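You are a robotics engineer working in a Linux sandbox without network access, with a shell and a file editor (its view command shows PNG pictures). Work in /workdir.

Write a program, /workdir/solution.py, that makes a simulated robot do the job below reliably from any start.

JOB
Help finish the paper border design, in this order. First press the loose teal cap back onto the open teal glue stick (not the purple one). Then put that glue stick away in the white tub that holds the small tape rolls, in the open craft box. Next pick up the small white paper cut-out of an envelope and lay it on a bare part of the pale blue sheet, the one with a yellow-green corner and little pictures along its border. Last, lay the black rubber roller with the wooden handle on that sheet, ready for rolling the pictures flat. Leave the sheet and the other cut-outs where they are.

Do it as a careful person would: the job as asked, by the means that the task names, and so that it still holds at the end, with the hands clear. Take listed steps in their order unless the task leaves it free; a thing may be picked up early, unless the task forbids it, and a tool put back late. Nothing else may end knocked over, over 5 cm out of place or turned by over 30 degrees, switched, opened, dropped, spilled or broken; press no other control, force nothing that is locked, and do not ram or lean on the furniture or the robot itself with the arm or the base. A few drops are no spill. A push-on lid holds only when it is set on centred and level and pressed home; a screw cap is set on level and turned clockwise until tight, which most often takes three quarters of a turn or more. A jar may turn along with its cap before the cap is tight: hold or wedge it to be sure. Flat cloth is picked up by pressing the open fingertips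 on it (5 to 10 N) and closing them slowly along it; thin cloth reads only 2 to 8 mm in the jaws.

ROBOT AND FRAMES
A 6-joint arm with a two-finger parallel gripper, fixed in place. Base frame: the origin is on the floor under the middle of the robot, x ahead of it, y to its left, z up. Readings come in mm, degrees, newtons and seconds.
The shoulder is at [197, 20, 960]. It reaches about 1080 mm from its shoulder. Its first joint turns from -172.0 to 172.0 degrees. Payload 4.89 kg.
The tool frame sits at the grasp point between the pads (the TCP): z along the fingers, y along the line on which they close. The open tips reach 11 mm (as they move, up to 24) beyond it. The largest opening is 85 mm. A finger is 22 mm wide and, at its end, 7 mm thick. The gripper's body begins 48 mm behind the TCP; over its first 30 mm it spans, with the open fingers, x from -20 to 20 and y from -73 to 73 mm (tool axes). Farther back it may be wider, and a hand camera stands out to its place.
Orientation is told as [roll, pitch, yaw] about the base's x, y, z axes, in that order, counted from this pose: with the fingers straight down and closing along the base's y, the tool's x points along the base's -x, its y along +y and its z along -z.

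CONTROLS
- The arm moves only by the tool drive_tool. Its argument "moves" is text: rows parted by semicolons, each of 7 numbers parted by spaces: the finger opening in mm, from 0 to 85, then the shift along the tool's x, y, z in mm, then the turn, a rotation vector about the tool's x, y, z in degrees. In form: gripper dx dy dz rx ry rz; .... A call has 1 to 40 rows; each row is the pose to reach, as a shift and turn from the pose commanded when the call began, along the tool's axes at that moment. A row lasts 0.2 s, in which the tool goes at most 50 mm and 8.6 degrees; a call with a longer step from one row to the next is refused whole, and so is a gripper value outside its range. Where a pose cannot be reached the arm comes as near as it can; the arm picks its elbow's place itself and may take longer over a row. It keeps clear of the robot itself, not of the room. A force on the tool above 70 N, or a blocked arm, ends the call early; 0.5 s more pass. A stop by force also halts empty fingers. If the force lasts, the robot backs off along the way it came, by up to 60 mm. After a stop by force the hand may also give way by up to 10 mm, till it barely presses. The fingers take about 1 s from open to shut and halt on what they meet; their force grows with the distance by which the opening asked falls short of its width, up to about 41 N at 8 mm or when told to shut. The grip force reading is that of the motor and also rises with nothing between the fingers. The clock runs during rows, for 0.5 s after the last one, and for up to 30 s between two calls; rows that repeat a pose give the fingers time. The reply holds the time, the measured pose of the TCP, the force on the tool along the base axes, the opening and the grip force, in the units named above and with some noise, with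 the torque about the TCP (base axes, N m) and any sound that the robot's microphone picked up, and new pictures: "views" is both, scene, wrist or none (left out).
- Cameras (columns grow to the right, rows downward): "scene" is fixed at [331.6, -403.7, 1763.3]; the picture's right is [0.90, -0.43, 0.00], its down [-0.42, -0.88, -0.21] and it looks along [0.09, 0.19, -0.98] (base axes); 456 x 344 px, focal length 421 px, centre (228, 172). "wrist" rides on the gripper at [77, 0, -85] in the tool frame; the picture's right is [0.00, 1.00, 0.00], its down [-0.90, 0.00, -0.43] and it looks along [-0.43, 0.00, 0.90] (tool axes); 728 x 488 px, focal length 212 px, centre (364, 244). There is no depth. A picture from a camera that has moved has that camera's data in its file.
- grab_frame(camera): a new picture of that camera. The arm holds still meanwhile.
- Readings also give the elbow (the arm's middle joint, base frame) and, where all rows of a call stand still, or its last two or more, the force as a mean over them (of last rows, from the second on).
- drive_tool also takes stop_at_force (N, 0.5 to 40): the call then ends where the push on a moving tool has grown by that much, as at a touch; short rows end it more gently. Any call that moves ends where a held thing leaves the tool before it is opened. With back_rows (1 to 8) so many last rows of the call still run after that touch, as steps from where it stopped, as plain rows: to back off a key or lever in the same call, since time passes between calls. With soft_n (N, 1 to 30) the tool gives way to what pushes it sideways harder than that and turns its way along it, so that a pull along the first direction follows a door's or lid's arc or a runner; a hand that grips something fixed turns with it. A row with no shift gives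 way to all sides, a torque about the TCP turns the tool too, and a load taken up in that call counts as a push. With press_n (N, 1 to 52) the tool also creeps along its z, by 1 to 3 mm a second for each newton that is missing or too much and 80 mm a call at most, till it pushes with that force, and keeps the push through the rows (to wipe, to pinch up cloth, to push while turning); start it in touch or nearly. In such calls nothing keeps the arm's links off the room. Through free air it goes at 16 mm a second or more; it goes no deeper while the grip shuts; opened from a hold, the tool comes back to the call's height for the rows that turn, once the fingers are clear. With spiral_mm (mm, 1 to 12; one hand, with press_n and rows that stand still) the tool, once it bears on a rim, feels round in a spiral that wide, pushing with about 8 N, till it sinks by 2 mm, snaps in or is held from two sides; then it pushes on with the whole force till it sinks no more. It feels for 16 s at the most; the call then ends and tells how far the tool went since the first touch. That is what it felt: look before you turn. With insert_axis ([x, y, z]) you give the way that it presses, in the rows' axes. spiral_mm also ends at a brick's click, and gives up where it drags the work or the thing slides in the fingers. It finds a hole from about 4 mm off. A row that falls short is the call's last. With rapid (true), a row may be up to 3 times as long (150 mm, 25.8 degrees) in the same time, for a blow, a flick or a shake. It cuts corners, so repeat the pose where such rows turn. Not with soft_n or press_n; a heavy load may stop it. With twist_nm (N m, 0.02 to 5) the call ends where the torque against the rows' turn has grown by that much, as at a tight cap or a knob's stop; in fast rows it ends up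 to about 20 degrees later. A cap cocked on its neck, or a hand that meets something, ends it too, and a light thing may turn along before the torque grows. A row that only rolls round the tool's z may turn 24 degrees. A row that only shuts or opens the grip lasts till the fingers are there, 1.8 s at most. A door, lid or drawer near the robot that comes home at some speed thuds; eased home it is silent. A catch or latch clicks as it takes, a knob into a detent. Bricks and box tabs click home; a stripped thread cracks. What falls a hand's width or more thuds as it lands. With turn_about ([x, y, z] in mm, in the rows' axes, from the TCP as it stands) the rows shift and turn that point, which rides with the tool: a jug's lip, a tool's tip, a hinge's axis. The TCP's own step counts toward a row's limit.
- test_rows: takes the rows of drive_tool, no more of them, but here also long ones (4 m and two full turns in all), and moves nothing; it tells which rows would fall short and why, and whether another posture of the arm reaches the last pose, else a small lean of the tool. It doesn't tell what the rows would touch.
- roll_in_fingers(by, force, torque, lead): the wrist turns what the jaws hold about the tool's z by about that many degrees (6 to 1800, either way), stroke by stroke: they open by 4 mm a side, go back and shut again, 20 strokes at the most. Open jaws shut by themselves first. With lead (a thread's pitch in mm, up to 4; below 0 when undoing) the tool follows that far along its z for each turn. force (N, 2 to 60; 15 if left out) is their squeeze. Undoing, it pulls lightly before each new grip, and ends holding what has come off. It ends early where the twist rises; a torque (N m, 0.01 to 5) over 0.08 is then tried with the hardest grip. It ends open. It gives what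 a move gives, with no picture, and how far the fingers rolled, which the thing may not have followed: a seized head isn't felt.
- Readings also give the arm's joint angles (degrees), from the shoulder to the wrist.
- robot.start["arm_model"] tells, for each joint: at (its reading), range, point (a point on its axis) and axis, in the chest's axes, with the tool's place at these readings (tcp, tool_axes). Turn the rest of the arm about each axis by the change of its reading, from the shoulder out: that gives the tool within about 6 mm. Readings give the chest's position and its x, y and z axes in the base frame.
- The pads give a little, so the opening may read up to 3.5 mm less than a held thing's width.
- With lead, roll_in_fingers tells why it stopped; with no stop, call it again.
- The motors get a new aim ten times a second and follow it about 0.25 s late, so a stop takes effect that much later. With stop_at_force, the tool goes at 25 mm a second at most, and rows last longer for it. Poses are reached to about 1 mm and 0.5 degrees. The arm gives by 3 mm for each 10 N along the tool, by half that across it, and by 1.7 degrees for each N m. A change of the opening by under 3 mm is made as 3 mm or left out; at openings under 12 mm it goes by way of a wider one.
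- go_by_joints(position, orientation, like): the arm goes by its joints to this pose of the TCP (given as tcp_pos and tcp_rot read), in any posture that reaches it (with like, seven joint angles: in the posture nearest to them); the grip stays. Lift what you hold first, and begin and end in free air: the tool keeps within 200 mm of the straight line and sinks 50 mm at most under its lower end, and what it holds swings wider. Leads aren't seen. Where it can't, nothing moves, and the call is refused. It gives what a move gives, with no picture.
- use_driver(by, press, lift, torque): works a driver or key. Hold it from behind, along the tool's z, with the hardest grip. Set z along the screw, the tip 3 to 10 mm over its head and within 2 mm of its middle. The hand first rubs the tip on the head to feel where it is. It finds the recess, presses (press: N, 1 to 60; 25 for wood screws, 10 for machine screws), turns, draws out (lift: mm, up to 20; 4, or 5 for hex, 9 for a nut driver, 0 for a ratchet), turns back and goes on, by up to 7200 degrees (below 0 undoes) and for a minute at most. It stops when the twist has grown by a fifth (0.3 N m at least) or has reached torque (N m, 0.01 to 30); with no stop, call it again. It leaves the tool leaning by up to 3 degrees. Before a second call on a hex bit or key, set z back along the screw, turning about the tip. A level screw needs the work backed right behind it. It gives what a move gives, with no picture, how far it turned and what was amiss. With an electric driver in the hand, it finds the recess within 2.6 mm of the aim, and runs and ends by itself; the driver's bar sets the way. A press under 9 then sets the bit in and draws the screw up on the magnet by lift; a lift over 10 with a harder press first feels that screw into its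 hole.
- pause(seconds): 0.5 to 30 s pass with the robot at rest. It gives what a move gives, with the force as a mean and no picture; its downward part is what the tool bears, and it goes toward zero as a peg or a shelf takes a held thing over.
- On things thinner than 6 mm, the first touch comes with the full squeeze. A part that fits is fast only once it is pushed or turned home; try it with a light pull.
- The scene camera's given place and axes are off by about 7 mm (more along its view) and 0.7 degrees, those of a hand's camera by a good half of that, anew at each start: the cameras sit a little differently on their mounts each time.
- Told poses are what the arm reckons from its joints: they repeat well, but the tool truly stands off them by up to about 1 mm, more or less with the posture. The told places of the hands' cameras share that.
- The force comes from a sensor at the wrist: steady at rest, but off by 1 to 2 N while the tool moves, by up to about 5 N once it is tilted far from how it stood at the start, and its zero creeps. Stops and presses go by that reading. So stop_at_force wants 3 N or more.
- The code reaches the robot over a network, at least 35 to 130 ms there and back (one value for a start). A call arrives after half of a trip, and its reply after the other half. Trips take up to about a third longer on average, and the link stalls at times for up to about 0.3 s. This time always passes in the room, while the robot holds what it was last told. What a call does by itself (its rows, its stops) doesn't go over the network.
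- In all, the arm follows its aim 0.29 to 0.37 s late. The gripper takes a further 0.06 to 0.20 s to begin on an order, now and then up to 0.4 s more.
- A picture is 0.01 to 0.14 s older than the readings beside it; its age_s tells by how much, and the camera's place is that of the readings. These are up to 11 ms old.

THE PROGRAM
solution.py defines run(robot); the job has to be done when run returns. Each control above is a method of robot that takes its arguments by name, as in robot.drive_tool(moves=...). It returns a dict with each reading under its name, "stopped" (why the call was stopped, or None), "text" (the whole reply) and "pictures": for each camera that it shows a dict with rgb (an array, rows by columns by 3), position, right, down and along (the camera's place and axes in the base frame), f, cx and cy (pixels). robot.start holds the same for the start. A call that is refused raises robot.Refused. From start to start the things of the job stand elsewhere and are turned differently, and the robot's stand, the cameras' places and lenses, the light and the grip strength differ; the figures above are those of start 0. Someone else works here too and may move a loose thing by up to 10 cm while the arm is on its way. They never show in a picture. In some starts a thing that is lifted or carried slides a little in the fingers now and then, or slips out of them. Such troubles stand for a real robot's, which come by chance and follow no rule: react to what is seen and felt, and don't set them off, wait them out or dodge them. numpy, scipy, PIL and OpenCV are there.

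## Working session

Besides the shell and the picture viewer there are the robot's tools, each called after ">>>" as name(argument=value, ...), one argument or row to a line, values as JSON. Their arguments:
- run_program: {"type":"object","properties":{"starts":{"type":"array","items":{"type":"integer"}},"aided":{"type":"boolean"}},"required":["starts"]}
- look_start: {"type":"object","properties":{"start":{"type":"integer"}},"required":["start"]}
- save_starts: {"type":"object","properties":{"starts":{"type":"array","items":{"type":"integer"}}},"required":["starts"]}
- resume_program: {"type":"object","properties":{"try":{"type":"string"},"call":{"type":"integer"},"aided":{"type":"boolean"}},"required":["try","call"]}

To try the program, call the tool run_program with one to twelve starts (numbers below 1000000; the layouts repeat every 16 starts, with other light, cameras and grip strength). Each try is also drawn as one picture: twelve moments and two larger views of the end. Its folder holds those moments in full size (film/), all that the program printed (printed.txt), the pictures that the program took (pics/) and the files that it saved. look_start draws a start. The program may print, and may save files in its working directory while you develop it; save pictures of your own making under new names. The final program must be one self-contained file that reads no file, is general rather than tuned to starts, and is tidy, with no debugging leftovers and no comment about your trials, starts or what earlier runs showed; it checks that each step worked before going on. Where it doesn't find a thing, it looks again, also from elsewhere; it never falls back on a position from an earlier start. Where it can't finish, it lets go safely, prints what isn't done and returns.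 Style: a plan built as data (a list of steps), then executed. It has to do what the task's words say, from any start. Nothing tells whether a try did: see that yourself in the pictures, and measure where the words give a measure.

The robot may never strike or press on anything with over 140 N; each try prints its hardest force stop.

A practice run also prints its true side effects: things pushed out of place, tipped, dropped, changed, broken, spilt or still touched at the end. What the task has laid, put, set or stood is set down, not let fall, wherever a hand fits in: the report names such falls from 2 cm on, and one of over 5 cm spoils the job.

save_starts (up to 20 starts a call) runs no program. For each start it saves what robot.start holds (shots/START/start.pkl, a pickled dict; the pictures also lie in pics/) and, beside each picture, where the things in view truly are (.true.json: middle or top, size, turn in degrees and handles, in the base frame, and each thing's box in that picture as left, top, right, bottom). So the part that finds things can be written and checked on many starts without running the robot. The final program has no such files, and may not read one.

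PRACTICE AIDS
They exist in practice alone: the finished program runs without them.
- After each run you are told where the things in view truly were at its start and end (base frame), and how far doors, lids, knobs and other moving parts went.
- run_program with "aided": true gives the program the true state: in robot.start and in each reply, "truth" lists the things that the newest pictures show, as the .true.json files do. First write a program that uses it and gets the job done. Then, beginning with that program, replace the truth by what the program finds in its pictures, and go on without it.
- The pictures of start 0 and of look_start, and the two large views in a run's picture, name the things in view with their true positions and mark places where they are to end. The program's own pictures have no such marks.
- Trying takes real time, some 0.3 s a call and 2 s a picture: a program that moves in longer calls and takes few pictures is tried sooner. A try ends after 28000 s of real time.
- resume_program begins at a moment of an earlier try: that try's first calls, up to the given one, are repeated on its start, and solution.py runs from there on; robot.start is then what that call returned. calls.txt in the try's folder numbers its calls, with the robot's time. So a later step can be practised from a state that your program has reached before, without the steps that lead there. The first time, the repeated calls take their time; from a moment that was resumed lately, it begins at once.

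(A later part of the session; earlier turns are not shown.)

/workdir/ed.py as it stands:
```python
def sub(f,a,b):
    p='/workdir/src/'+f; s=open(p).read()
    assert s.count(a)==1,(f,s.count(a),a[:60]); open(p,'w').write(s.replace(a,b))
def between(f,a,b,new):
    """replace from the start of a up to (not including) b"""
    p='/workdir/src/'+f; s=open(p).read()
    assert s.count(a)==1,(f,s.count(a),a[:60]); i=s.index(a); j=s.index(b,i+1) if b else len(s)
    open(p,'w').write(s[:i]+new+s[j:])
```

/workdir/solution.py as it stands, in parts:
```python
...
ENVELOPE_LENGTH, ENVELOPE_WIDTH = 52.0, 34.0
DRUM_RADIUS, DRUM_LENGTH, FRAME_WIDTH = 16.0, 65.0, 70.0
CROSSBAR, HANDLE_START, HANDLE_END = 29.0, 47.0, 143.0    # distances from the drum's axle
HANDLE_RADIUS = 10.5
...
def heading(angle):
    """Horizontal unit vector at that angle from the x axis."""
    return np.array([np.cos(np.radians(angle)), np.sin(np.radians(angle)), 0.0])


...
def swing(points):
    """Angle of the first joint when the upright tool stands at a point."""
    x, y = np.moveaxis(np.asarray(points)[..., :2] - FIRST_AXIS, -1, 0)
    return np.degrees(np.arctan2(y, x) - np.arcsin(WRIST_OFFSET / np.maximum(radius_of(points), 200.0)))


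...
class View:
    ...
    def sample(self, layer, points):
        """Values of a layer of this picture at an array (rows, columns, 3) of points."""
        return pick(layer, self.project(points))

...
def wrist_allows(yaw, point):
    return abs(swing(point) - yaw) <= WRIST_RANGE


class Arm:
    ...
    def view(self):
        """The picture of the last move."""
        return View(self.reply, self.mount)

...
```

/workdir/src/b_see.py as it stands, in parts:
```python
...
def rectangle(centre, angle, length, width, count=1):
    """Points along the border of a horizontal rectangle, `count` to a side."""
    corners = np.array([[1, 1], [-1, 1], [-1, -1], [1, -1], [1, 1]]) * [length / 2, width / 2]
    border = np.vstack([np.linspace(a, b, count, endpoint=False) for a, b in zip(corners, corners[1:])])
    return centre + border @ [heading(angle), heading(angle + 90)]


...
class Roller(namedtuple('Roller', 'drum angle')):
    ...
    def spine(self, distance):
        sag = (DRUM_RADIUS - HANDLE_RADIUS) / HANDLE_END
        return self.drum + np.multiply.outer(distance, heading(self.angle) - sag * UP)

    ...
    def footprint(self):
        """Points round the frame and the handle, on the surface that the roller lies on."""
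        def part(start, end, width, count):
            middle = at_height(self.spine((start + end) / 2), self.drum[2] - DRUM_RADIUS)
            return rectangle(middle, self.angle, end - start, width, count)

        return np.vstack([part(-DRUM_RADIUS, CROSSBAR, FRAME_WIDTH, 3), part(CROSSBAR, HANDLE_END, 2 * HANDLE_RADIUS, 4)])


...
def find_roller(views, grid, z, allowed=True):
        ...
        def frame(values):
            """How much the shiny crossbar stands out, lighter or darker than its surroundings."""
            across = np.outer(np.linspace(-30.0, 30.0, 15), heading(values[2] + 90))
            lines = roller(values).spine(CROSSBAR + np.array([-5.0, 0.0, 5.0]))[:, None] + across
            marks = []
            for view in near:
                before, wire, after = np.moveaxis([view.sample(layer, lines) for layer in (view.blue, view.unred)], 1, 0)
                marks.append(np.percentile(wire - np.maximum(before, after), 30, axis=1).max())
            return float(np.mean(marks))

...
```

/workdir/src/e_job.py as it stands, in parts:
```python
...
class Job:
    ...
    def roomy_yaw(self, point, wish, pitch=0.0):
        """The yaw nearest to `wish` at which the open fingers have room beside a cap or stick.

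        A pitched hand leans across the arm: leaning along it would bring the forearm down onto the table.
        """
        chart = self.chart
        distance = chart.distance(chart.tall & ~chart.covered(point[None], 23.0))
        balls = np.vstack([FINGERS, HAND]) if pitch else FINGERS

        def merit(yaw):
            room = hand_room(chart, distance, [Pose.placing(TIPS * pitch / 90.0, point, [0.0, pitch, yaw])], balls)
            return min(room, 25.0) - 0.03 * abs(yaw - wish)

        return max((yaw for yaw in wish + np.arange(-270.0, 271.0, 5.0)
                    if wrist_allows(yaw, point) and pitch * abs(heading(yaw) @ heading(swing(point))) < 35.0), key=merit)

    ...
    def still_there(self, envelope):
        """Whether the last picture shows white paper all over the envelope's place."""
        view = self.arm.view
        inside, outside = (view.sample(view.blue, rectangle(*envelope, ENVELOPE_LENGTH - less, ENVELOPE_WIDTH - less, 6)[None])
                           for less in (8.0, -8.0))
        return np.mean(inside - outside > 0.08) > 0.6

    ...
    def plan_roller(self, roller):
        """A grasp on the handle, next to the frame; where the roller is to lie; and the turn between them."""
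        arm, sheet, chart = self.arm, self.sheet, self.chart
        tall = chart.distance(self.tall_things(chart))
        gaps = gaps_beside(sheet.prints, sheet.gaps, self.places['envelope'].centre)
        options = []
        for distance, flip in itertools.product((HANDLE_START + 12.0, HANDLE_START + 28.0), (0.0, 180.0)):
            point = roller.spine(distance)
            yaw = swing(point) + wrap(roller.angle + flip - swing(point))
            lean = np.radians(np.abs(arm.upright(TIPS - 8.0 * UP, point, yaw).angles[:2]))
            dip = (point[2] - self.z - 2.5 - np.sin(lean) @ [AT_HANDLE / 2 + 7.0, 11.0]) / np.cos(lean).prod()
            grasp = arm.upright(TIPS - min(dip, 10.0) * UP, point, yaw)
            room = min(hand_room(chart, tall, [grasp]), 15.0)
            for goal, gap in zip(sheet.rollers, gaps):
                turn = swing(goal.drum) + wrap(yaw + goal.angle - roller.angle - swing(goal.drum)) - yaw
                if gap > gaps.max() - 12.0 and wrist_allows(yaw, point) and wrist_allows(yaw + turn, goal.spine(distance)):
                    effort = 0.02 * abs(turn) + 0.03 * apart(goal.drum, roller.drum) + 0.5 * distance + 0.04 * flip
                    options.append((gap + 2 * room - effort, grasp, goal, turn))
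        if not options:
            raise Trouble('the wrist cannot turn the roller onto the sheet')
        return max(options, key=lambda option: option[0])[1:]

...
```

```bash
cd /workdir && cat > e1.py <<'E'
from ed import *
sub('b_see.py',"""        return np.vstack([part(-DRUM_RADIUS, CROSSBAR, FRAME_WIDTH, 3), part(CROSSBAR, HANDLE_END, 2 * HANDLE_RADIUS, 4)])""",
"""        return np.vstack([part(-DRUM_RADIUS, CROSSBAR, FRAME_WIDTH, 3),
                          part(CROSSBAR, HANDLE_END, 2 * HANDLE_RADIUS, 4)])""")
sub('b_see.py',"""                before, wire, after = np.moveaxis([view.sample(layer, lines) for layer in (view.blue, view.unred)], 1, 0)""",
"""                before, wire, after = np.stack([view.sample(layer, lines) for layer in (view.blue, view.unred)], 1)""")
sub('e_job.py',"""        return max((yaw for yaw in wish + np.arange(-270.0, 271.0, 5.0)
                    if wrist_allows(yaw, point) and pitch * abs(heading(yaw) @ heading(swing(point))) < 35.0), key=merit)""",
"""        def allowed(yaw):
            return wrist_allows(yaw, point) and pitch * abs(heading(yaw) @ heading(swing(point))) < 35.0

        return max(filter(allowed, wish + np.arange(-270.0, 271.0, 5.0)), key=merit)""")
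sub('e_job.py',"""        view = self.arm.view
        inside, outside = (view.sample(view.blue, rectangle(*envelope, ENVELOPE_LENGTH - less, ENVELOPE_WIDTH - less, 6)[None])
                           for less in (8.0, -8.0))
""","""        view = self.arm.view
        borders = [rectangle(*envelope, ENVELOPE_LENGTH - less, ENVELOPE_WIDTH - less, 6) for less in (8.0, -8.0)]
        inside, outside = view.sample(view.blue, borders)
""")
sub('e_job.py',"""                if gap > gaps.max() - 12.0 and wrist_allows(yaw, point) and wrist_allows(yaw + turn, goal.spine(distance)):
""","""                in_range = wrist_allows(yaw, point) and wrist_allows(yaw + turn, goal.spine(distance))
                if in_range and gap > gaps.max() - 12.0:
""")
E
python3 e1.py; python3 build.py final; awk 'length>120{print FILENAME": "FNR": "length}' solution.py; python3 build.py; cp -r src src_028
```

```text
2037 lines
2062 lines
```

>>> run_program(
  starts=[109,110,111,112,113,114,115,116],
)

```text
start 109: the program ran to its end; ended at 300 s after 93 calls; force stops 0; side effects: none; picture: runs/029_start109/film.png
truly, at the start (base frame, mm): glue stick middle [535.0, -355.0, 796.0], turned -90.0 degrees; tape tub middle [533.0, -97.0, 777.0], turned -86.0 degrees; envelope cut-out middle [765.0, -304.0, 750.0], its own corners [[752.0, -277.0, 750.0], [745.0, -328.0, 751.0], [778.0, -333.0, 751.0], [785.0, -281.0, 750.0]], 100% lying open; border sheet middle [613.0, 106.0, 750.0], its own corners [[496.0, 238.0, 750.0], [514.0, -41.0, 750.0], [730.0, -26.0, 750.0], [712.0, 252.0, 750.0]], 100% lying open; rubber roller middle [583.0, -497.0, 762.0], turned -2.0 degrees; glue stick cap middle [512.0, -405.0, 832.0], turned -90.0 degrees; glue stick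 paste middle [535.0, -355.0, 797.0], slid to -0.0 (shut 0.0, open 48.0); glue stick middle [512.0, -405.0, 796.0], turned -90.0 degrees; box lid middle [598.0, -228.0, 769.0], turned to 188.0 degrees (shut 0.0, open 188.0); paper tape roll middle [525.0, -107.0, 765.0], turned -90.0 degrees; glue stick wheel middle [512.0, -405.0, 756.0], turned to -0.0 degrees (shut 0.0, open 2880.0); eraser middle [612.0, -115.0, 763.0], turned -82.0 degrees; button tub middle [601.0, -93.0, 777.0], turned -86.0 degrees; compartment box middle [588.0, -93.0, 770.0], turned -86.0 degrees; paper tape roll middle [541.0, -59.0, 765.0], turned -90.0 degrees; button middle [589.0, -57.0, 762.0], turned -150.0 degrees
truly, at the end (base frame, mm): glue stick middle [534.0, -95.0, 785.0], turned 3.0 degrees; tape tub middle [533.0, -97.0, 777.0], turned -86.0 degrees; envelope cut-out middle [644.0, 152.0, 751.0], its own corners [[666.0, 132.0, 750.0], [652.0, 182.0, 752.0], [620.0, 173.0, 752.0], [634.0, 123.0, 750.0]], 100% lying open; border sheet middle [613.0, 106.0, 750.0], its own corners [[496.0, 238.0, 750.0], [515.0, -40.0, 750.0], [730.0, -26.0, 750.0], [712.0, 252.0, 750.0]], 100% lying open; rubber roller middle [580.0, 130.0, 763.0], turned -80.0 degrees; laptop cut-out middle [524.0, 228.0, 751.0], its own corners [[499.0, 239.0, 750.0], [500.0, 214.0, 751.0], [556.0, 228.0, 750.0], [551.0, 242.0, 750.0]], 100% lying open; tulip vase cut-out middle [511.0, 177.0, 751.0], its own corners [[502.0, 198.0, 751.0], [504.0, 157.0, 750.0], [521.0, 160.0, 752.0], [516.0, 199.0, 750.0]], 100% lying open; desk cut-out middle [605.0, 241.0, 751.0], its own corners [[569.0, 243.0, 750.0], [576.0, 235.0, 751.0], [631.0, 238.0, 751.0], [639.0, 248.0, 750.0]], 100% lying open; jacket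 cut-out middle [516.0, 126.0, 751.0], its own corners [[505.0, 143.0, 751.0], [509.0, 109.0, 750.0], [527.0, 121.0, 750.0], [530.0, 139.0, 752.0]], 100% lying open; roller drum middle [591.0, 64.0, 766.0], turned to 8.3 degrees (shut 0.0, open 360.0); book cut-out middle [514.0, 86.0, 751.0], its own corners [[506.0, 94.0, 751.0], [513.0, 75.0, 750.0], [523.0, 84.0, 750.0], [518.0, 99.0, 751.0]], 100% lying open; backpack cut-out middle [678.0, 237.0, 751.0], its own corners [[647.0, 248.0, 750.0], [666.0, 222.0, 751.0], [702.0, 225.0, 751.0], [706.0, 252.0, 751.0]], 100% lying open; paint marker cap middle [764.0, 35.0, 864.0], turned -56.0 degrees; coffee cup cut-out middle [522.0, 44.0, 751.0], its own corners [[511.0, 51.0, 751.0], [516.0, 37.0, 751.0], [529.0, 35.0, 751.0], [531.0, 49.0, 751.0]], 100% lying open; whiteboard marker cap middle [780.0, 41.0, 871.0], turned -152.0 degrees; box latch middle [583.0, -13.0, 779.0], turned to 128.0 degrees (shut 0.0, open 128.0)
truly, parts that move: glue stick paste slides from 0 (shut) to 48 (open) mm: -0 at the start, -0 to -0 on the way, 0 at the end; box lid turns from 0 (shut) to 188 (open) degrees: 188 at the start, 188 to 188 on the way, 188 at the end; glue stick wheel turns from 0 (shut) to 2880 (open) degrees: -0 at the start, -0 to -0 on the way, -0 at the end; roller drum turns from 0 (shut) to 360 (open) degrees: 2.9 at the start, 2.9 to 8.4 on the way, 8.3 at the end; binder clip jaw turns from 0 (shut) to 35 (open) degrees: -0 at the start, -0 to -0 on the way, -0 at the end; glue stick wheel turns from 0 (shut) to 2880 (open) degrees: -0 at the start, -0 to -0 on the way, -0 at the end; glue stick wheel turns from 0 (shut) to 2880 (open) degrees: -0 at the start, -0 to -0 on the way, 0 at the end; box latch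 turns from 0 (shut) to 128 (open) degrees: 128 at the start, 128 to 128 on the way, 128 at the end
Done: look over the table.
Done: press the cap onto the teal glue stick.
Done: put the glue stick in the tape tub.
Done: lay the envelope on the sheet.
Trouble: the roller has been moved.
Done: lay the roller on the sheet.

start 110: the program ran to its end; ended at 273 s after 86 calls; force stops 0; side effects: none; picture: runs/029_start110/film.png
truly, at the start (base frame, mm): glue stick middle [435.0, -405.0, 796.0], turned -90.0 degrees; tape tub middle [433.0, -147.0, 777.0], turned -86.0 degrees; envelope cut-out middle [665.0, -354.0, 750.0], its own corners [[652.0, -327.0, 750.0], [645.0, -378.0, 751.0], [678.0, -383.0, 751.0], [685.0, -331.0, 750.0]], 100% lying open; border sheet middle [513.0, 56.0, 750.0], its own corners [[396.0, 188.0, 750.0], [414.0, -91.0, 750.0], [630.0, -76.0, 750.0], [612.0, 202.0, 750.0]], 100% lying open; rubber roller middle [469.0, -796.0, 762.0], turned 157.0 degrees; glue stick cap middle [412.0, -455.0, 832.0], turned -90.0 degrees; glue stick middle [412.0, -455.0, 796.0], turned -90.0 degrees; glue stick wheel middle [412.0, -455.0, 756.0], turned to -0.0 degrees (shut 0.0, open 2880.0); glue stick paste middle [435.0, -405.0, 797.0], slid to -0.0 (shut 0.0, open 48.0); glue stick wheel middle [435.0, -405.0, 756.0], turned to -0.0 degrees (shut 0.0, open 2880.0); roller drum middle [407.0, -771.0, 766.0], turned to 2.9 degrees (shut 0.0, open 360.0)
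truly, at the end (base frame, mm): glue stick middle [437.0, -145.0, 785.0], turned 4.0 degrees; tape tub middle [433.0, -147.0, 777.0], turned -86.0 degrees; envelope cut-out middle [548.0, 104.0, 751.0], its own corners [[546.0, 134.0, 751.0], [520.0, 89.0, 752.0], [549.0, 72.0, 752.0], [575.0, 117.0, 751.0]], 100% lying open; border sheet middle [513.0, 56.0, 750.0], its own corners [[396.0, 188.0, 750.0], [414.0, -90.0, 750.0], [630.0, -76.0, 750.0], [611.0, 202.0, 750.0]], 100% lying open; rubber roller middle [481.0, 76.0, 763.0], turned -80.0 degrees; tulip vase cut-out middle [411.0, 127.0, 751.0], its own corners [[402.0, 148.0, 751.0], [404.0, 107.0, 750.0], [421.0, 110.0, 752.0], [416.0, 149.0, 750.0]], 100% lying open; laptop cut-out middle [423.0, 178.0, 751.0], its own corners [[399.0, 188.0, 750.0], [399.0, 163.0, 751.0], [455.0, 178.0, 750.0], [451.0, 192.0, 750.0]], 100% lying open; desk cut-out middle [505.0, 191.0, 751.0], its own corners [[469.0, 193.0, 750.0], [476.0, 185.0, 751.0], [530.0, 188.0, 751.0], [539.0, 197.0, 750.0]], 100% lying open; jacket cut-out middle [415.0, 76.0, 751.0], its own corners [[405.0, 93.0, 751.0], [409.0, 59.0, 750.0], [426.0, 70.0, 750.0], [430.0, 89.0, 752.0]], 100% lying open; roller drum middle [492.0, 10.0, 766.0], turned to 3.7 degrees (shut 0.0, open 360.0); book cut-out middle [414.0, 36.0, 751.0], its own corners [[406.0, 43.0, 751.0], [413.0, 25.0, 750.0], [423.0, 33.0, 750.0], [417.0, 49.0, 751.0]], 100% lying open; backpack cut-out middle [578.0, 187.0, 751.0], its own corners [[547.0, 198.0, 750.0], [566.0, 171.0, 751.0], [601.0, 175.0, 751.0], [606.0, 202.0, 751.0]], 100% lying open; paint marker cap middle [664.0, -15.0, 864.0], turned -56.0 degrees; coffee cup cut-out middle [422.0, -6.0, 751.0], its own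 corners [[411.0, 0.0, 751.0], [416.0, -14.0, 751.0], [429.0, -15.0, 751.0], [430.0, -1.0, 751.0]], 100% lying open; whiteboard marker cap middle [680.0, -9.0, 871.0], turned -152.0 degrees; box latch middle [483.0, -63.0, 779.0], turned to 128.0 degrees (shut 0.0, open 128.0)
truly, parts that move: glue stick wheel turns from 0 (shut) to 2880 (open) degrees: -0 at the start, -0 to -0 on the way, -0 at the end; glue stick paste slides from 0 (shut) to 48 (open) mm: -0 at the start, -0 to -0 on the way, 0 at the end; glue stick wheel turns from 0 (shut) to 2880 (open) degrees: -0 at the start, -0 to -0 on the way, 0 at the end; roller drum turns from 0 (shut) to 360 (open) degrees: 2.9 at the start, 2.9 to 3.7 on the way, 3.7 at the end; glue stick wheel turns from 0 (shut) to 2880 (open) degrees: -0 at the start, -0 to -0 on the way, -0 at the end; box lid turns from 0 (shut) to 188 (open) degrees: 188 at the start, 188 to 188 on the way, 188 at the end; binder clip jaw turns from 0 (shut) to 35 (open) degrees: -0 at the start, -0 to -0 on the way, -0 at the end; binder clip jaw turns from 0 (shut) to 35 (open) degrees: -0 at the start, -0 to -0 on the way, -0 at the end
Done: look over the table.
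Done: press the cap onto the teal glue stick.
Done: put the glue stick in the tape tub.
Done: lay the envelope on the sheet.
Done: lay the roller on the sheet.

start 111: the program ran to its end; ended at 545 s after 184 calls; force stops 0; side effects: box latch was changed; picture: runs/029_start111/film.png
truly, at the start (base frame, mm): glue stick middle [435.0, -405.0, 796.0], turned -90.0 degrees; tape tub middle [433.0, -147.0, 777.0], turned -86.0 degrees; envelope cut-out middle [665.0, -354.0, 750.0], its own corners [[652.0, -327.0, 750.0], [645.0, -378.0, 751.0], [678.0, -383.0, 751.0], [685.0, -331.0, 750.0]], 100% lying open; border sheet middle [513.0, 56.0, 750.0], its own corners [[396.0, 188.0, 750.0], [414.0, -91.0, 750.0], [630.0, -76.0, 750.0], [612.0, 202.0, 750.0]], 100% lying open; rubber roller middle [438.0, -599.0, 762.0], turned 165.0 degrees; glue stick cap middle [412.0, -455.0, 832.0], turned -90.0 degrees; glue stick paste middle [435.0, -405.0, 797.0], slid to -0.0 (shut 0.0, open 48.0); glue stick middle [412.0, -455.0, 796.0], turned -90.0 degrees; box lid middle [498.0, -278.0, 769.0], turned to 188.0 degrees (shut 0.0, open 188.0); paper tape roll middle [425.0, -157.0, 765.0], turned -90.0 degrees; glue stick wheel middle [412.0, -455.0, 756.0], turned to -0.0 degrees (shut 0.0, open 2880.0); paper tape roll middle [441.0, -109.0, 765.0], turned -90.0 degrees; button tub middle [501.0, -143.0, 777.0], turned -86.0 degrees; compartment box middle [488.0, -143.0, 770.0], turned -86.0 degrees; eraser middle [512.0, -165.0, 763.0], turned -82.0 degrees; box latch middle [483.0, -64.0, 779.0], turned to 128.0 degrees (shut 0.0, open 128.0)
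truly, at the end (base frame, mm): glue stick middle [430.0, -149.0, 785.0], turned 3.0 degrees; tape tub middle [433.0, -151.0, 777.0], turned -86.0 degrees; envelope cut-out middle [549.0, 99.0, 751.0], its own corners [[547.0, 129.0, 751.0], [522.0, 83.0, 753.0], [552.0, 67.0, 754.0], [577.0, 113.0, 751.0]], 100% lying open; border sheet middle [513.0, 56.0, 750.0], its own corners [[396.0, 188.0, 750.0], [414.0, -91.0, 750.0], [630.0, -76.0, 750.0], [612.0, 202.0, 750.0]], 100% lying open; rubber roller middle [481.0, 75.0, 763.0], turned -80.0 degrees; desk cut-out middle [505.0, 190.0, 751.0], its own corners [[469.0, 192.0, 750.0], [476.0, 184.0, 751.0], [530.0, 187.0, 751.0], [539.0, 197.0, 750.0]], 100% lying open; tulip vase cut-out middle [411.0, 126.0, 751.0], its own corners [[402.0, 148.0, 751.0], [404.0, 107.0, 750.0], [421.0, 110.0, 752.0], [416.0, 148.0, 750.0]], 100% lying open; laptop cut-out middle [423.0, 178.0, 751.0], its own corners [[399.0, 188.0, 750.0], [399.0, 163.0, 751.0], [455.0, 178.0, 750.0], [451.0, 192.0, 750.0]], 100% lying open; jacket cut-out middle [415.0, 75.0, 751.0], its own corners [[405.0, 93.0, 751.0], [409.0, 59.0, 750.0], [427.0, 70.0, 750.0], [430.0, 89.0, 752.0]], 100% lying open; roller drum middle [493.0, 9.0, 766.0], turned to 64.3 degrees (shut 0.0, open 360.0); book cut-out middle [414.0, 36.0, 751.0], its own corners [[406.0, 43.0, 751.0], [413.0, 25.0, 750.0], [423.0, 33.0, 750.0], [417.0, 49.0, 751.0]], 100% lying open; backpack cut-out middle [578.0, 187.0, 751.0], its own corners [[547.0, 198.0, 750.0], [566.0, 171.0, 751.0], [601.0, 175.0, 751.0], [606.0, 202.0, 751.0]], 100% lying open; paint marker cap middle [664.0, -15.0, 864.0], turned -56.0 degrees; whiteboard marker cap middle [680.0, -9.0, 871.0], turned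 -152.0 degrees; box latch middle [482.0, -65.0, 794.0], turned to 57.5 degrees (shut 0.0, open 128.0); coffee cup cut-out middle [422.0, -7.0, 751.0], its own corners [[411.0, 0.0, 751.0], [416.0, -14.0, 751.0], [429.0, -15.0, 751.0], [431.0, -1.0, 751.0]], 100% lying open
truly, parts that move: glue stick paste slides from 0 (shut) to 48 (open) mm: -0 at the start, -0 to -0 on the way, 0 at the end; box lid turns from 0 (shut) to 188 (open) degrees: 188 at the start, 188 to 188 on the way, 188 at the end; glue stick wheel turns from 0 (shut) to 2880 (open) degrees: -0 at the start, -0 to -0 on the way, -0 at the end; box latch turns from 0 (shut) to 128 (open) degrees: 128 at the start, 57.5 to 128 on the way, 57.5 at the end; roller drum turns from 0 (shut) to 360 (open) degrees: 2.9 at the start, 2.9 to 64.3 on the way, 64.3 at the end; glue stick wheel turns from 0 (shut) to 2880 (open) degrees: -0 at the start, -0 to -0 on the way, -0 at the end; glue stick wheel turns from 0 (shut) to 2880 (open) degrees: -0 at the start, -0 to -0 on the way, 0 at the end; binder clip jaw turns from 0 (shut) to 35 (open) degrees: -0 at the start, -0 to -0 on the way, -0 at the end
Done: look over the table.
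Trouble: a move ended early: stopped in row 8: the held thing left the tool; the commanded pose is now the measured one.
Trouble: the cap is not in the fingers.
Trouble: a move ended early: stopped in row 12: the held thing left the tool; the commanded pose is now the measured one.
Trouble: the cap is not in the fingers.
Done: press the cap onto the teal glue stick.
Done: put the glue stick in the tape tub.
Done: lay the envelope on the sheet.
Trouble: a move ended early: stopped in row 9: the held thing left the tool; the commanded pose is now the measured one.
Trouble: the roller is not in the fingers.
Done: lay the roller on the sheet.

start 112: the program ran to its end; ended at 389 s after 124 calls; force stops 0; side effects: box latch was changed; picture: runs/029_start112/film.png
truly, at the start (base frame, mm): glue stick middle [485.0, -355.0, 796.0], turned -90.0 degrees; tape tub middle [483.0, -97.0, 777.0], turned -86.0 degrees; envelope cut-out middle [715.0, -304.0, 750.0], its own corners [[702.0, -277.0, 750.0], [695.0, -328.0, 751.0], [728.0, -333.0, 751.0], [735.0, -281.0, 750.0]], 100% lying open; border sheet middle [563.0, 106.0, 750.0], its own corners [[446.0, 238.0, 750.0], [464.0, -41.0, 750.0], [680.0, -26.0, 750.0], [662.0, 252.0, 750.0]], 100% lying open; rubber roller middle [485.0, -561.0, 762.0], turned -152.0 degrees; box lid middle [548.0, -228.0, 769.0], turned to 188.0 degrees (shut 0.0, open 188.0); button tub middle [551.0, -93.0, 777.0], turned -86.0 degrees; eraser middle [562.0, -115.0, 763.0], turned -82.0 degrees; paper tape roll middle [475.0, -107.0, 765.0], turned -90.0 degrees; compartment box middle [538.0, -93.0, 770.0], turned -86.0 degrees; paper tape roll middle [491.0, -59.0, 765.0], turned -90.0 degrees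; button middle [539.0, -57.0, 762.0], turned -150.0 degrees; binder clip jaw middle [588.0, -73.0, 760.0], turned to -0.0 degrees (shut 0.0, open 35.0); button middle [531.0, -43.0, 765.0], turned 160.0 degrees; button middle [547.0, -57.0, 759.0], turned 60.0 degrees; box latch middle [533.0, -14.0, 779.0], turned to 128.0 degrees (shut 0.0, open 128.0)
truly, at the end (base frame, mm): glue stick middle [483.0, -102.0, 785.0], turned 4.0 degrees; tape tub middle [483.0, -104.0, 777.0], turned -86.0 degrees; envelope cut-out middle [601.0, 136.0, 751.0], its own corners [[606.0, 167.0, 750.0], [570.0, 128.0, 752.0], [595.0, 105.0, 752.0], [631.0, 144.0, 750.0]], 100% lying open; border sheet middle [563.0, 106.0, 750.0], its own corners [[446.0, 238.0, 750.0], [464.0, -41.0, 750.0], [680.0, -27.0, 750.0], [662.0, 252.0, 750.0]], 100% lying open; rubber roller middle [531.0, 119.0, 763.0], turned -80.0 degrees; tulip vase cut-out middle [461.0, 176.0, 751.0], its own corners [[452.0, 198.0, 751.0], [454.0, 157.0, 750.0], [471.0, 160.0, 752.0], [466.0, 198.0, 750.0]], 100% lying open; laptop cut-out middle [473.0, 228.0, 751.0], its own corners [[449.0, 238.0, 750.0], [450.0, 213.0, 751.0], [505.0, 227.0, 750.0], [501.0, 241.0, 750.0]], 100% lying open; desk cut-out middle [555.0, 240.0, 751.0], its own corners [[519.0, 242.0, 750.0], [526.0, 234.0, 751.0], [580.0, 237.0, 751.0], [589.0, 247.0, 750.0]], 100% lying open; jacket cut-out middle [466.0, 125.0, 751.0], its own corners [[455.0, 143.0, 751.0], [459.0, 109.0, 750.0], [477.0, 120.0, 750.0], [480.0, 139.0, 752.0]], 100% lying open; roller drum middle [543.0, 53.0, 766.0], turned to -112.3 degrees (shut 0.0, open 360.0); book cut-out middle [464.0, 86.0, 751.0], its own corners [[456.0, 93.0, 751.0], [463.0, 75.0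, 750.0], [473.0, 83.0, 750.0], [467.0, 99.0, 751.0]], 100% lying open; backpack cut-out middle [628.0, 237.0, 751.0], its own corners [[597.0, 248.0, 750.0], [616.0, 221.0, 751.0], [651.0, 225.0, 751.0], [656.0, 252.0, 751.0]], 100% lying open; paint marker cap middle [714.0, 35.0, 864.0], turned -56.0 degrees; coffee cup cut-out middle [472.0, 43.0, 751.0], its own corners [[461.0, 50.0, 751.0], [466.0, 36.0, 751.0], [479.0, 35.0, 751.0], [481.0, 49.0, 751.0]], 100% lying open; whiteboard marker cap middle [730.0, 41.0, 871.0], turned -152.0 degrees; box latch middle [532.0, -19.0, 796.0], turned to 47.3 degrees (shut 0.0, open 128.0)
truly, parts that move: box lid turns from 0 (shut) to 188 (open) degrees: 188 at the start, 188 to 188 on the way, 188 at the end; binder clip jaw turns from 0 (shut) to 35 (open) degrees: -0 at the start, -0 to -0 on the way, -0 at the end; box latch turns from 0 (shut) to 128 (open) degrees: 128 at the start, 47.3 to 128 on the way, 47.3 at the end; glue stick paste slides from 0 (shut) to 48 (open) mm: -0 at the start, -0 to -0 on the way, 0 at the end; glue stick wheel turns from 0 (shut) to 2880 (open) degrees: -0 at the start, -0 to -0 on the way, -0 at the end; roller drum turns from 0 (shut) to 360 (open) degrees: 2.9 at the start, -165.4 to 39.8 on the way, -112.3 at the end; glue stick wheel turns from 0 (shut) to 2880 (open) degrees: -0 at the start, -0 to -0 on the way, -0 at the end; glue stick wheel turns from 0 (shut) to 2880 (open) degrees: -0 at the start, -0 to -0 on the way, 0 at the end
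Done: look over the table.
Done: press the cap onto the teal glue stick.
Done: put the glue stick in the tape tub.
Done: lay the envelope on the sheet.
Trouble: a move ended early: stopped in row 21: the held thing left the tool; the commanded pose is now the measured one.
Trouble: the roller is not in the fingers.
Trouble: the roller has been moved.
Trouble: a move ended early: stopped in row 8: the held thing left the tool; the commanded pose is now the measured one.
Trouble: the roller is not in the fingers.
Done: lay the roller on the sheet.

start 113: the program ran to its end; ended at 484 s after 151 calls; force stops 0; side effects: none; picture: runs/029_start113/film.png
truly, at the start (base frame, mm): glue stick middle [435.0, -405.0, 796.0], turned -90.0 degrees; tape tub middle [433.0, -147.0, 777.0], turned -86.0 degrees; envelope cut-out middle [665.0, -354.0, 750.0], its own corners [[652.0, -327.0, 750.0], [645.0, -378.0, 751.0], [678.0, -383.0, 751.0], [685.0, -331.0, 750.0]], 100% lying open; border sheet middle [513.0, 56.0, 750.0], its own corners [[396.0, 188.0, 750.0], [414.0, -91.0, 750.0], [630.0, -76.0, 750.0], [612.0, 202.0, 750.0]], 100% lying open; rubber roller middle [423.0, -564.0, 762.0], turned 111.0 degrees; glue stick cap middle [412.0, -455.0, 832.0], turned -90.0 degrees; glue stick paste middle [435.0, -405.0, 797.0], slid to -0.0 (shut 0.0, open 48.0); box lid middle [498.0, -278.0, 769.0], turned to 188.0 degrees (shut 0.0, open 188.0); glue stick middle [412.0, -455.0, 796.0], turned -90.0 degrees; paper tape roll middle [425.0, -157.0, 765.0], turned -90.0 degrees; glue stick wheel middle [435.0, -405.0, 756.0], turned to -0.0 degrees (shut 0.0, open 2880.0); eraser middle [512.0, -165.0, 763.0], turned -82.0 degrees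; button tub middle [501.0, -143.0, 777.0], turned -86.0 degrees; compartment box middle [488.0, -143.0, 770.0], turned -86.0 degrees; paper tape roll middle [441.0, -109.0, 765.0], turned -90.0 degrees; button middle [489.0, -107.0, 762.0], turned -150.0 degrees
truly, at the end (base frame, mm): glue stick middle [432.0, -146.0, 785.0], turned 3.0 degrees; tape tub middle [434.0, -147.0, 777.0], turned -86.0 degrees; envelope cut-out middle [547.0, 92.0, 751.0], its own corners [[554.0, 122.0, 750.0], [516.0, 85.0, 752.0], [540.0, 61.0, 752.0], [577.0, 98.0, 750.0]], 100% lying open; border sheet middle [513.0, 56.0, 750.0], its own corners [[396.0, 188.0, 750.0], [414.0, -91.0, 750.0], [630.0, -76.0, 750.0], [612.0, 202.0, 750.0]], 100% lying open; rubber roller middle [476.0, 74.0, 763.0], turned -80.0 degrees; tulip vase cut-out middle [411.0, 126.0, 751.0], its own corners [[402.0, 148.0, 751.0], [404.0, 107.0, 750.0], [421.0, 110.0, 752.0], [416.0, 148.0, 750.0]], 100% lying open; laptop cut-out middle [423.0, 178.0, 751.0], its own corners [[399.0, 188.0, 750.0], [399.0, 163.0, 751.0], [455.0, 178.0, 750.0], [451.0, 192.0, 750.0]], 100% lying open; desk cut-out middle [505.0, 190.0, 751.0], its own corners [[469.0, 193.0, 750.0], [476.0, 184.0, 751.0], [530.0, 187.0, 751.0], [539.0, 197.0, 750.0]], 100% lying open; jacket cut-out middle [415.0, 76.0, 751.0], its own corners [[405.0, 93.0, 751.0], [409.0, 59.0, 750.0], [427.0, 70.0, 750.0], [430.0, 89.0, 752.0]], 100% lying open; roller drum middle [488.0, 8.0, 766.0], turned to 15.1 degrees (shut 0.0, open 360.0); book cut-out middle [414.0, 36.0, 751.0], its own corners [[406.0, 43.0, 751.0], [413.0, 25.0, 750.0], [423.0, 33.0, 750.0], [417.0, 49.0, 751.0]], 100% lying open; backpack cut-out middle [578.0, 187.0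, 751.0], its own corners [[547.0, 198.0, 750.0], [566.0, 171.0, 751.0], [601.0, 175.0, 751.0], [606.0, 202.0, 751.0]], 100% lying open; coffee cup cut-out middle [422.0, -7.0, 751.0], its own corners [[411.0, 0.0, 751.0], [416.0, -14.0, 751.0], [429.0, -15.0, 751.0], [431.0, -1.0, 751.0]], 100% lying open; paint marker cap middle [664.0, -15.0, 864.0], turned -56.0 degrees; whiteboard marker cap middle [680.0, -9.0, 871.0], turned -152.0 degrees; box latch middle [483.0, -63.0, 779.0], turned to 128.0 degrees (shut 0.0, open 128.0)
truly, parts that move: glue stick paste slides from 0 (shut) to 48 (open) mm: -0 at the start, -0 to -0 on the way, 0 at the end; box lid turns from 0 (shut) to 188 (open) degrees: 188 at the start, 188 to 188 on the way, 188 at the end; glue stick wheel turns from 0 (shut) to 2880 (open) degrees: -0 at the start, -0 to -0 on the way, -0 at the end; roller drum turns from 0 (shut) to 360 (open) degrees: 2.9 at the start, 2.9 to 15.1 on the way, 15.1 at the end; binder clip jaw turns from 0 (shut) to 35 (open) degrees: -0 at the start, -0 to -0 on the way, -0 at the end; binder clip jaw turns from 0 (shut) to 35 (open) degrees: -0 at the start, -0 to -0 on the way, -0 at the end; binder clip jaw turns from 0 (shut) to 35 (open) degrees: -0 at the start, -0 to -0 on the way, -0 at the end; binder clip jaw turns from 0 (shut) to 35 (open) degrees: -0 at the start, -0 to -0 on the way, -0 at the end
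Done: look over the table.
Done: press the cap onto the teal glue stick.
Done: put the glue stick in the tape tub.
Done: lay the envelope on the sheet.
Trouble: the roller is nowhere to be seen.
Trouble: the roller is nowhere to be seen.
Trouble: the fingers met something beside the handle.
Trouble: the fingers met something beside the handle.
Done: lay the roller on the sheet.

start 114: the program ran to its end; ended at 284 s after 87 calls; force stops 0; side effects: none; picture: runs/029_start114/film.png
truly, at the start (base frame, mm): glue stick middle [535.0, -455.0, 796.0], turned -90.0 degrees; tape tub middle [533.0, -197.0, 777.0], turned -86.0 degrees; envelope cut-out middle [765.0, -404.0, 750.0], its own corners [[752.0, -377.0, 750.0], [745.0, -428.0, 751.0], [778.0, -433.0, 751.0], [785.0, -381.0, 750.0]], 100% lying open; border sheet middle [613.0, 6.0, 750.0], its own corners [[496.0, 138.0, 750.0], [514.0, -141.0, 750.0], [730.0, -126.0, 750.0], [712.0, 152.0, 750.0]], 100% lying open; rubber roller middle [660.0, -792.0, 762.0], turned 130.0 degrees; glue stick cap middle [512.0, -505.0, 832.0], turned -90.0 degrees; glue stick middle [512.0, -505.0, 796.0], turned -90.0 degrees
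truly, at the end (base frame, mm): glue stick middle [540.0, -197.0, 785.0], turned 1.0 degrees; tape tub middle [533.0, -197.0, 777.0], turned -86.0 degrees; envelope cut-out middle [642.0, 56.0, 751.0], its own corners [[662.0, 33.0, 750.0], [654.0, 85.0, 752.0], [621.0, 80.0, 752.0], [629.0, 28.0, 750.0]], 100% lying open; border sheet middle [613.0, 6.0, 750.0], its own corners [[495.0, 138.0, 750.0], [514.0, -141.0, 750.0], [730.0, -126.0, 750.0], [711.0, 152.0, 750.0]], 100% lying open; rubber roller middle [580.0, 24.0, 763.0], turned -80.0 degrees; laptop cut-out middle [523.0, 128.0, 751.0], its own corners [[499.0, 138.0, 750.0], [499.0, 113.0, 751.0], [555.0, 128.0, 750.0], [551.0, 142.0, 750.0]], 100% lying open; tulip vase cut-out middle [510.0, 76.0, 751.0], its own corners [[502.0, 98.0, 751.0], [504.0, 57.0, 750.0], [521.0, 60.0, 752.0], [515.0, 98.0, 750.0]], 100% lying open; desk cut-out middle [605.0, 140.0, 751.0], its own corners [[569.0, 142.0, 750.0], [576.0, 134.0, 751.0], [630.0, 137.0, 751.0], [639.0, 147.0, 750.0]], 100% lying open; jacket cut-out middle [515.0, 25.0, 751.0], its own corners [[505.0, 43.0, 751.0], [509.0, 9.0, 750.0], [526.0, 20.0, 750.0], [530.0, 39.0, 752.0]], 100% lying open; roller drum middle [591.0, -42.0, 766.0], turned to 5.7 degrees (shut 0.0, open 360.0); book cut-out middle [514.0, -14.0, 751.0], its own corners [[506.0, -7.0, 751.0], [513.0, -25.0, 750.0], [523.0, -17.0, 750.0], [517.0, -1.0, 751.0]], 100% lying open; backpack cut-out middle [678.0, 137.0, 751.0], its own corners [[646.0, 148.0, 750.0], [666.0, 121.0, 751.0], [701.0, 125.0, 751.0], [705.0, 152.0, 751.0]], 100% lying open; paint marker cap middle [764.0, -65.0, 864.0], turned -56.0 degrees; coffee cup cut-out middle [522.0, -57.0, 751.0], its own corners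 [[511.0, -50.0, 751.0], [516.0, -64.0, 751.0], [529.0, -65.0, 751.0], [530.0, -51.0, 751.0]], 100% lying open; whiteboard marker cap middle [780.0, -59.0, 871.0], turned -152.0 degrees; box latch middle [583.0, -113.0, 779.0], turned to 128.0 degrees (shut 0.0, open 128.0)
truly, parts that move: glue stick paste slides from 0 (shut) to 48 (open) mm: -0 at the start, -0 to -0 on the way, 0 at the end; roller drum turns from 0 (shut) to 360 (open) degrees: 2.9 at the start, 2.9 to 6.8 on the way, 5.7 at the end; box lid turns from 0 (shut) to 188 (open) degrees: 188 at the start, 188 to 188 on the way, 188 at the end; glue stick wheel turns from 0 (shut) to 2880 (open) degrees: -0 at the start, -0 to -0 on the way, -0 at the end; glue stick wheel turns from 0 (shut) to 2880 (open) degrees: -0 at the start, -0 to -0 on the way, 0 at the end; binder clip jaw turns from 0 (shut) to 35 (open) degrees: -0 at the start, -0 to -0 on the way, -0 at the end; box latch turns from 0 (shut) to 128 (open) degrees: 128 at the start, 128 to 128 on the way, 128 at the end; binder clip jaw turns from 0 (shut) to 35 (open) degrees: -0 at the start, -0 to -0 on the way, -0 at the end
Done: look over the table.
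Done: press the cap onto the teal glue stick.
Done: put the glue stick in the tape tub.
Done: lay the envelope on the sheet.
Done: lay the roller on the sheet.

start 115: the program ran to its end; ended at 283 s after 86 calls; force stops 0; side effects: none; picture: runs/029_start115/film.png
truly, at the start (base frame, mm): glue stick middle [535.0, -355.0, 796.0], turned -90.0 degrees; tape tub middle [533.0, -97.0, 777.0], turned -86.0 degrees; envelope cut-out middle [765.0, -304.0, 750.0], its own corners [[752.0, -277.0, 750.0], [745.0, -328.0, 751.0], [778.0, -333.0, 751.0], [785.0, -281.0, 750.0]], 100% lying open; border sheet middle [613.0, 106.0, 750.0], its own corners [[496.0, 238.0, 750.0], [514.0, -41.0, 750.0], [730.0, -26.0, 750.0], [712.0, 252.0, 750.0]], 100% lying open; rubber roller middle [557.0, -576.0, 762.0], turned -141.0 degrees; glue stick cap middle [512.0, -405.0, 832.0], turned -90.0 degrees; glue stick middle [512.0, -405.0, 796.0], turned -90.0 degrees; glue stick paste middle [535.0, -355.0, 797.0], slid to -0.0 (shut 0.0, open 48.0); cap cut-out middle [641.0, -406.0, 750.0], its own corners [[632.0, -389.0, 750.0], [634.0, -429.0, 751.0], [654.0, -402.0, 750.0], [648.0, -391.0, 750.0]], 100% lying open; roller drum middle [505.0, -618.0, 766.0], turned to 2.9 degrees (shut 0.0, open 360.0); box lid middle [598.0, -228.0, 769.0], turned to 188.0 degrees (shut 0.0, open 188.0); shoe cut-out middle [685.0, -371.0, 750.0], its own corners [[670.0, -358.0, 750.0], [687.0, -395.0, 751.0], [697.0, -361.0, 750.0], [689.0, -349.0, 750.0]], 100% lying open; clock cut-out middle [699.0, -427.0, 750.0], its own corners [[688.0, -410.0, 750.0], [681.0, -431.0, 751.0], [709.0, -442.0, 751.0], [715.0, -417.0, 750.0]], 100% lying open; plant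 cut-out middle [711.0, -550.0, 750.0], its own corners [[690.0, -551.0, 750.0], [694.0, -562.0, 750.0], [727.0, -558.0, 751.0], [719.0, -533.0, 750.0]], 100% lying open; camera cut-out middle [766.0, -415.0, 750.0], its own corners [[758.0, -393.0, 750.0], [749.0, -430.0, 751.0], [771.0, -436.0, 751.0], [780.0, -399.0, 750.0]], 100% lying open; paper tape roll middle [525.0, -107.0, 765.0], turned -90.0 degrees
truly, at the end (base frame, mm): glue stick middle [539.0, -94.0, 785.0], turned -1.0 degrees; tape tub middle [533.0, -97.0, 777.0], turned -86.0 degrees; envelope cut-out middle [645.0, 150.0, 751.0], its own corners [[668.0, 130.0, 750.0], [653.0, 180.0, 752.0], [621.0, 171.0, 752.0], [635.0, 120.0, 750.0]], 100% lying open; border sheet middle [613.0, 106.0, 750.0], its own corners [[496.0, 238.0, 750.0], [515.0, -41.0, 750.0], [730.0, -26.0, 750.0], [712.0, 252.0, 750.0]], 100% lying open; rubber roller middle [579.0, 129.0, 763.0], turned -80.0 degrees; tulip vase cut-out middle [511.0, 176.0, 751.0], its own corners [[502.0, 198.0, 751.0], [504.0, 157.0, 750.0], [521.0, 160.0, 752.0], [516.0, 198.0, 750.0]], 100% lying open; laptop cut-out middle [523.0, 228.0, 751.0], its own corners [[499.0, 238.0, 750.0], [499.0, 213.0, 751.0], [555.0, 228.0, 750.0], [551.0, 242.0, 750.0]], 100% lying open; desk cut-out middle [605.0, 241.0, 751.0], its own corners [[569.0, 243.0, 750.0], [576.0, 234.0, 751.0], [630.0, 238.0, 751.0], [639.0, 247.0, 750.0]], 100% lying open; jacket cut-out middle [515.0, 126.0, 751.0], its own corners [[505.0, 143.0, 751.0], [509.0, 109.0, 750.0], [527.0, 120.0, 750.0], [530.0, 139.0, 752.0]], 100% lying open; roller drum middle [591.0, 63.0, 766.0], turned to 3.1 degrees (shut 0.0, open 360.0); book cut-out middle [514.0, 86.0, 751.0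], its own corners [[506.0, 93.0, 751.0], [513.0, 75.0, 750.0], [523.0, 83.0, 750.0], [517.0, 99.0, 751.0]], 100% lying open; backpack cut-out middle [678.0, 237.0, 751.0], its own corners [[647.0, 248.0, 750.0], [666.0, 221.0, 751.0], [701.0, 225.0, 751.0], [706.0, 252.0, 751.0]], 100% lying open; paint marker cap middle [764.0, 35.0, 864.0], turned -56.0 degrees; coffee cup cut-out middle [522.0, 44.0, 751.0], its own corners [[511.0, 50.0, 751.0], [516.0, 36.0, 751.0], [529.0, 35.0, 751.0], [531.0, 49.0, 751.0]], 100% lying open; whiteboard marker cap middle [780.0, 41.0, 871.0], turned -152.0 degrees; box latch middle [583.0, -13.0, 779.0], turned to 128.0 degrees (shut 0.0, open 128.0)
truly, parts that move: glue stick paste slides from 0 (shut) to 48 (open) mm: -0 at the start, -0 to -0 on the way, 0 at the end; roller drum turns from 0 (shut) to 360 (open) degrees: 2.9 at the start, 2.9 to 3.1 on the way, 3.1 at the end; box lid turns from 0 (shut) to 188 (open) degrees: 188 at the start, 188 to 188 on the way, 188 at the end; glue stick wheel turns from 0 (shut) to 2880 (open) degrees: -0 at the start, -0 to 0.9 on the way, -0 at the end; binder clip jaw turns from 0 (shut) to 35 (open) degrees: -0 at the start, -0 to -0 on the way, -0 at the end; binder clip jaw turns from 0 (shut) to 35 (open) degrees: -0 at the start, -0 to -0 on the way, -0 at the end; box latch turns from 0 (shut) to 128 (open) degrees: 128 at the start, 128 to 128 on the way, 128 at the end; glue stick wheel turns from 0 (shut) to 2880 (open) degrees: -0 at the start, -0 to -0 on the way, -0 at the end
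Done: look over the table.
Done: press the cap onto the teal glue stick.
Done: put the glue stick in the tape tub.
Done: lay the envelope on the sheet.
Done: lay the roller on the sheet.

start 116: the program ran to its end; ended at 371 s after 112 calls; force stops 0; side effects: none; picture: runs/029_start116/film.png
truly, at the start (base frame, mm): glue stick middle [535.0, -405.0, 796.0], turned -90.0 degrees; tape tub middle [533.0, -147.0, 777.0], turned -86.0 degrees; envelope cut-out middle [765.0, -354.0, 750.0], its own corners [[752.0, -327.0, 750.0], [745.0, -378.0, 751.0], [778.0, -383.0, 751.0], [785.0, -331.0, 750.0]], 100% lying open; border sheet middle [613.0, 56.0, 750.0], its own corners [[496.0, 188.0, 750.0], [514.0, -91.0, 750.0], [730.0, -76.0, 750.0], [712.0, 202.0, 750.0]], 100% lying open; rubber roller middle [624.0, -743.0, 762.0], turned 124.0 degrees; paper tape roll middle [525.0, -157.0, 765.0], turned -90.0 degrees; paper tape roll middle [541.0, -109.0, 765.0], turned -90.0 degrees; box latch middle [583.0, -64.0, 779.0], turned to 128.0 degrees (shut 0.0, open 128.0); button middle [581.0, -93.0, 765.0], turned 160.0 degrees; button tub middle [601.0, -143.0, 777.0], turned -86.0 degrees; compartment box middle [588.0, -143.0, 770.0], turned -86.0 degrees; button middle [589.0, -107.0, 762.0], turned -150.0 degrees; button middle [596.0, -92.0, 762.0], turned -100.0 degrees; eraser middle [612.0, -165.0, 763.0], turned -82.0 degrees; coffee cup cut-out middle [522.0, -7.0, 751.0], its own corners [[511.0, 0.0, 751.0], [516.0, -14.0, 751.0], [529.0, -15.0, 751.0], [531.0, -1.0, 751.0]], 100% lying open; binder clip jaw middle [638.0, -123.0, 760.0], turned to -0.0 degrees (shut 0.0, open 35.0)
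truly, at the end (base frame, mm): glue stick middle [531.0, -145.0, 785.0], turned 4.0 degrees; tape tub middle [533.0, -147.0, 777.0], turned -86.0 degrees; envelope cut-out middle [640.0, 105.0, 751.0], its own corners [[661.0, 83.0, 750.0], [651.0, 135.0, 752.0], [618.0, 128.0, 752.0], [628.0, 77.0, 750.0]], 100% lying open; border sheet middle [613.0, 56.0, 750.0], its own corners [[496.0, 188.0, 750.0], [514.0, -91.0, 750.0], [730.0, -76.0, 750.0], [712.0, 202.0, 750.0]], 100% lying open; rubber roller middle [581.0, 72.0, 763.0], turned -80.0 degrees; tulip vase cut-out middle [511.0, 126.0, 751.0], its own corners [[502.0, 148.0, 751.0], [504.0, 107.0, 750.0], [521.0, 110.0, 752.0], [516.0, 148.0, 750.0]], 100% lying open; laptop cut-out middle [523.0, 178.0, 751.0], its own corners [[499.0, 188.0, 750.0], [500.0, 163.0, 751.0], [555.0, 178.0, 750.0], [551.0, 192.0, 750.0]], 100% lying open; desk cut-out middle [605.0, 190.0, 751.0], its own corners [[569.0, 192.0, 750.0], [576.0, 184.0, 751.0], [630.0, 187.0, 751.0], [639.0, 197.0, 750.0]], 100% lying open; jacket cut-out middle [515.0, 75.0, 751.0], its own corners [[505.0, 93.0, 751.0], [509.0, 59.0, 750.0], [527.0, 70.0, 750.0], [530.0, 89.0, 752.0]], 100% lying open; roller drum middle [593.0, 6.0, 766.0], turned to 27.0 degrees (shut 0.0, open 360.0); book cut-out middle [514.0, 36.0, 751.0], its own corners [[506.0, 43.0, 751.0], [513.0, 25.0, 750.0], [523.0, 33.0, 750.0], [517.0, 49.0, 751.0]], 100% lying open; backpack cut-out middle [678.0, 187.0, 751.0], its own corners [[647.0, 198.0, 750.0], [666.0, 171.0, 751.0], [701.0, 175.0, 751.0], [706.0, 202.0, 751.0]], 100% lying open; paint marker cap middle [764.0, -15.0, 864.0], turned -56.0 degrees; coffee cup cut-out middle [522.0, -7.0, 751.0], its own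 corners [[511.0, 0.0, 751.0], [516.0, -14.0, 751.0], [529.0, -15.0, 751.0], [531.0, -1.0, 751.0]], 100% lying open; whiteboard marker cap middle [780.0, -9.0, 871.0], turned -152.0 degrees; box latch middle [583.0, -64.0, 779.0], turned to 128.0 degrees (shut 0.0, open 128.0)
truly, parts that move: box latch turns from 0 (shut) to 128 (open) degrees: 128 at the start, 128 to 128 on the way, 128 at the end; binder clip jaw turns from 0 (shut) to 35 (open) degrees: -0 at the start, -0 to -0 on the way, -0 at the end; box lid turns from 0 (shut) to 188 (open) degrees: 188 at the start, 188 to 188 on the way, 188 at the end; glue stick paste slides from 0 (shut) to 48 (open) mm: -0 at the start, -0 to -0 on the way, 0 at the end; glue stick wheel turns from 0 (shut) to 2880 (open) degrees: -0 at the start, -0 to -0 on the way, -0 at the end; roller drum turns from 0 (shut) to 360 (open) degrees: 2.9 at the start, 2.9 to 27 on the way, 27 at the end; glue stick wheel turns from 0 (shut) to 2880 (open) degrees: -0 at the start, -0 to -0 on the way, -0 at the end; glue stick wheel turns from 0 (shut) to 2880 (open) degrees: -0 at the start, -0 to -0 on the way, 0 at the end
Trouble: the table is not where the pictures put it.
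Done: look over the table.
Done: press the cap onto the teal glue stick.
Done: put the glue stick in the tape tub.
Done: lay the envelope on the sheet.
Trouble: a move ended early: stopped in row 5: the held thing left the tool; the commanded pose is now the measured one.
Trouble: the roller is not in the fingers.
Done: lay the roller on the sheet.
```

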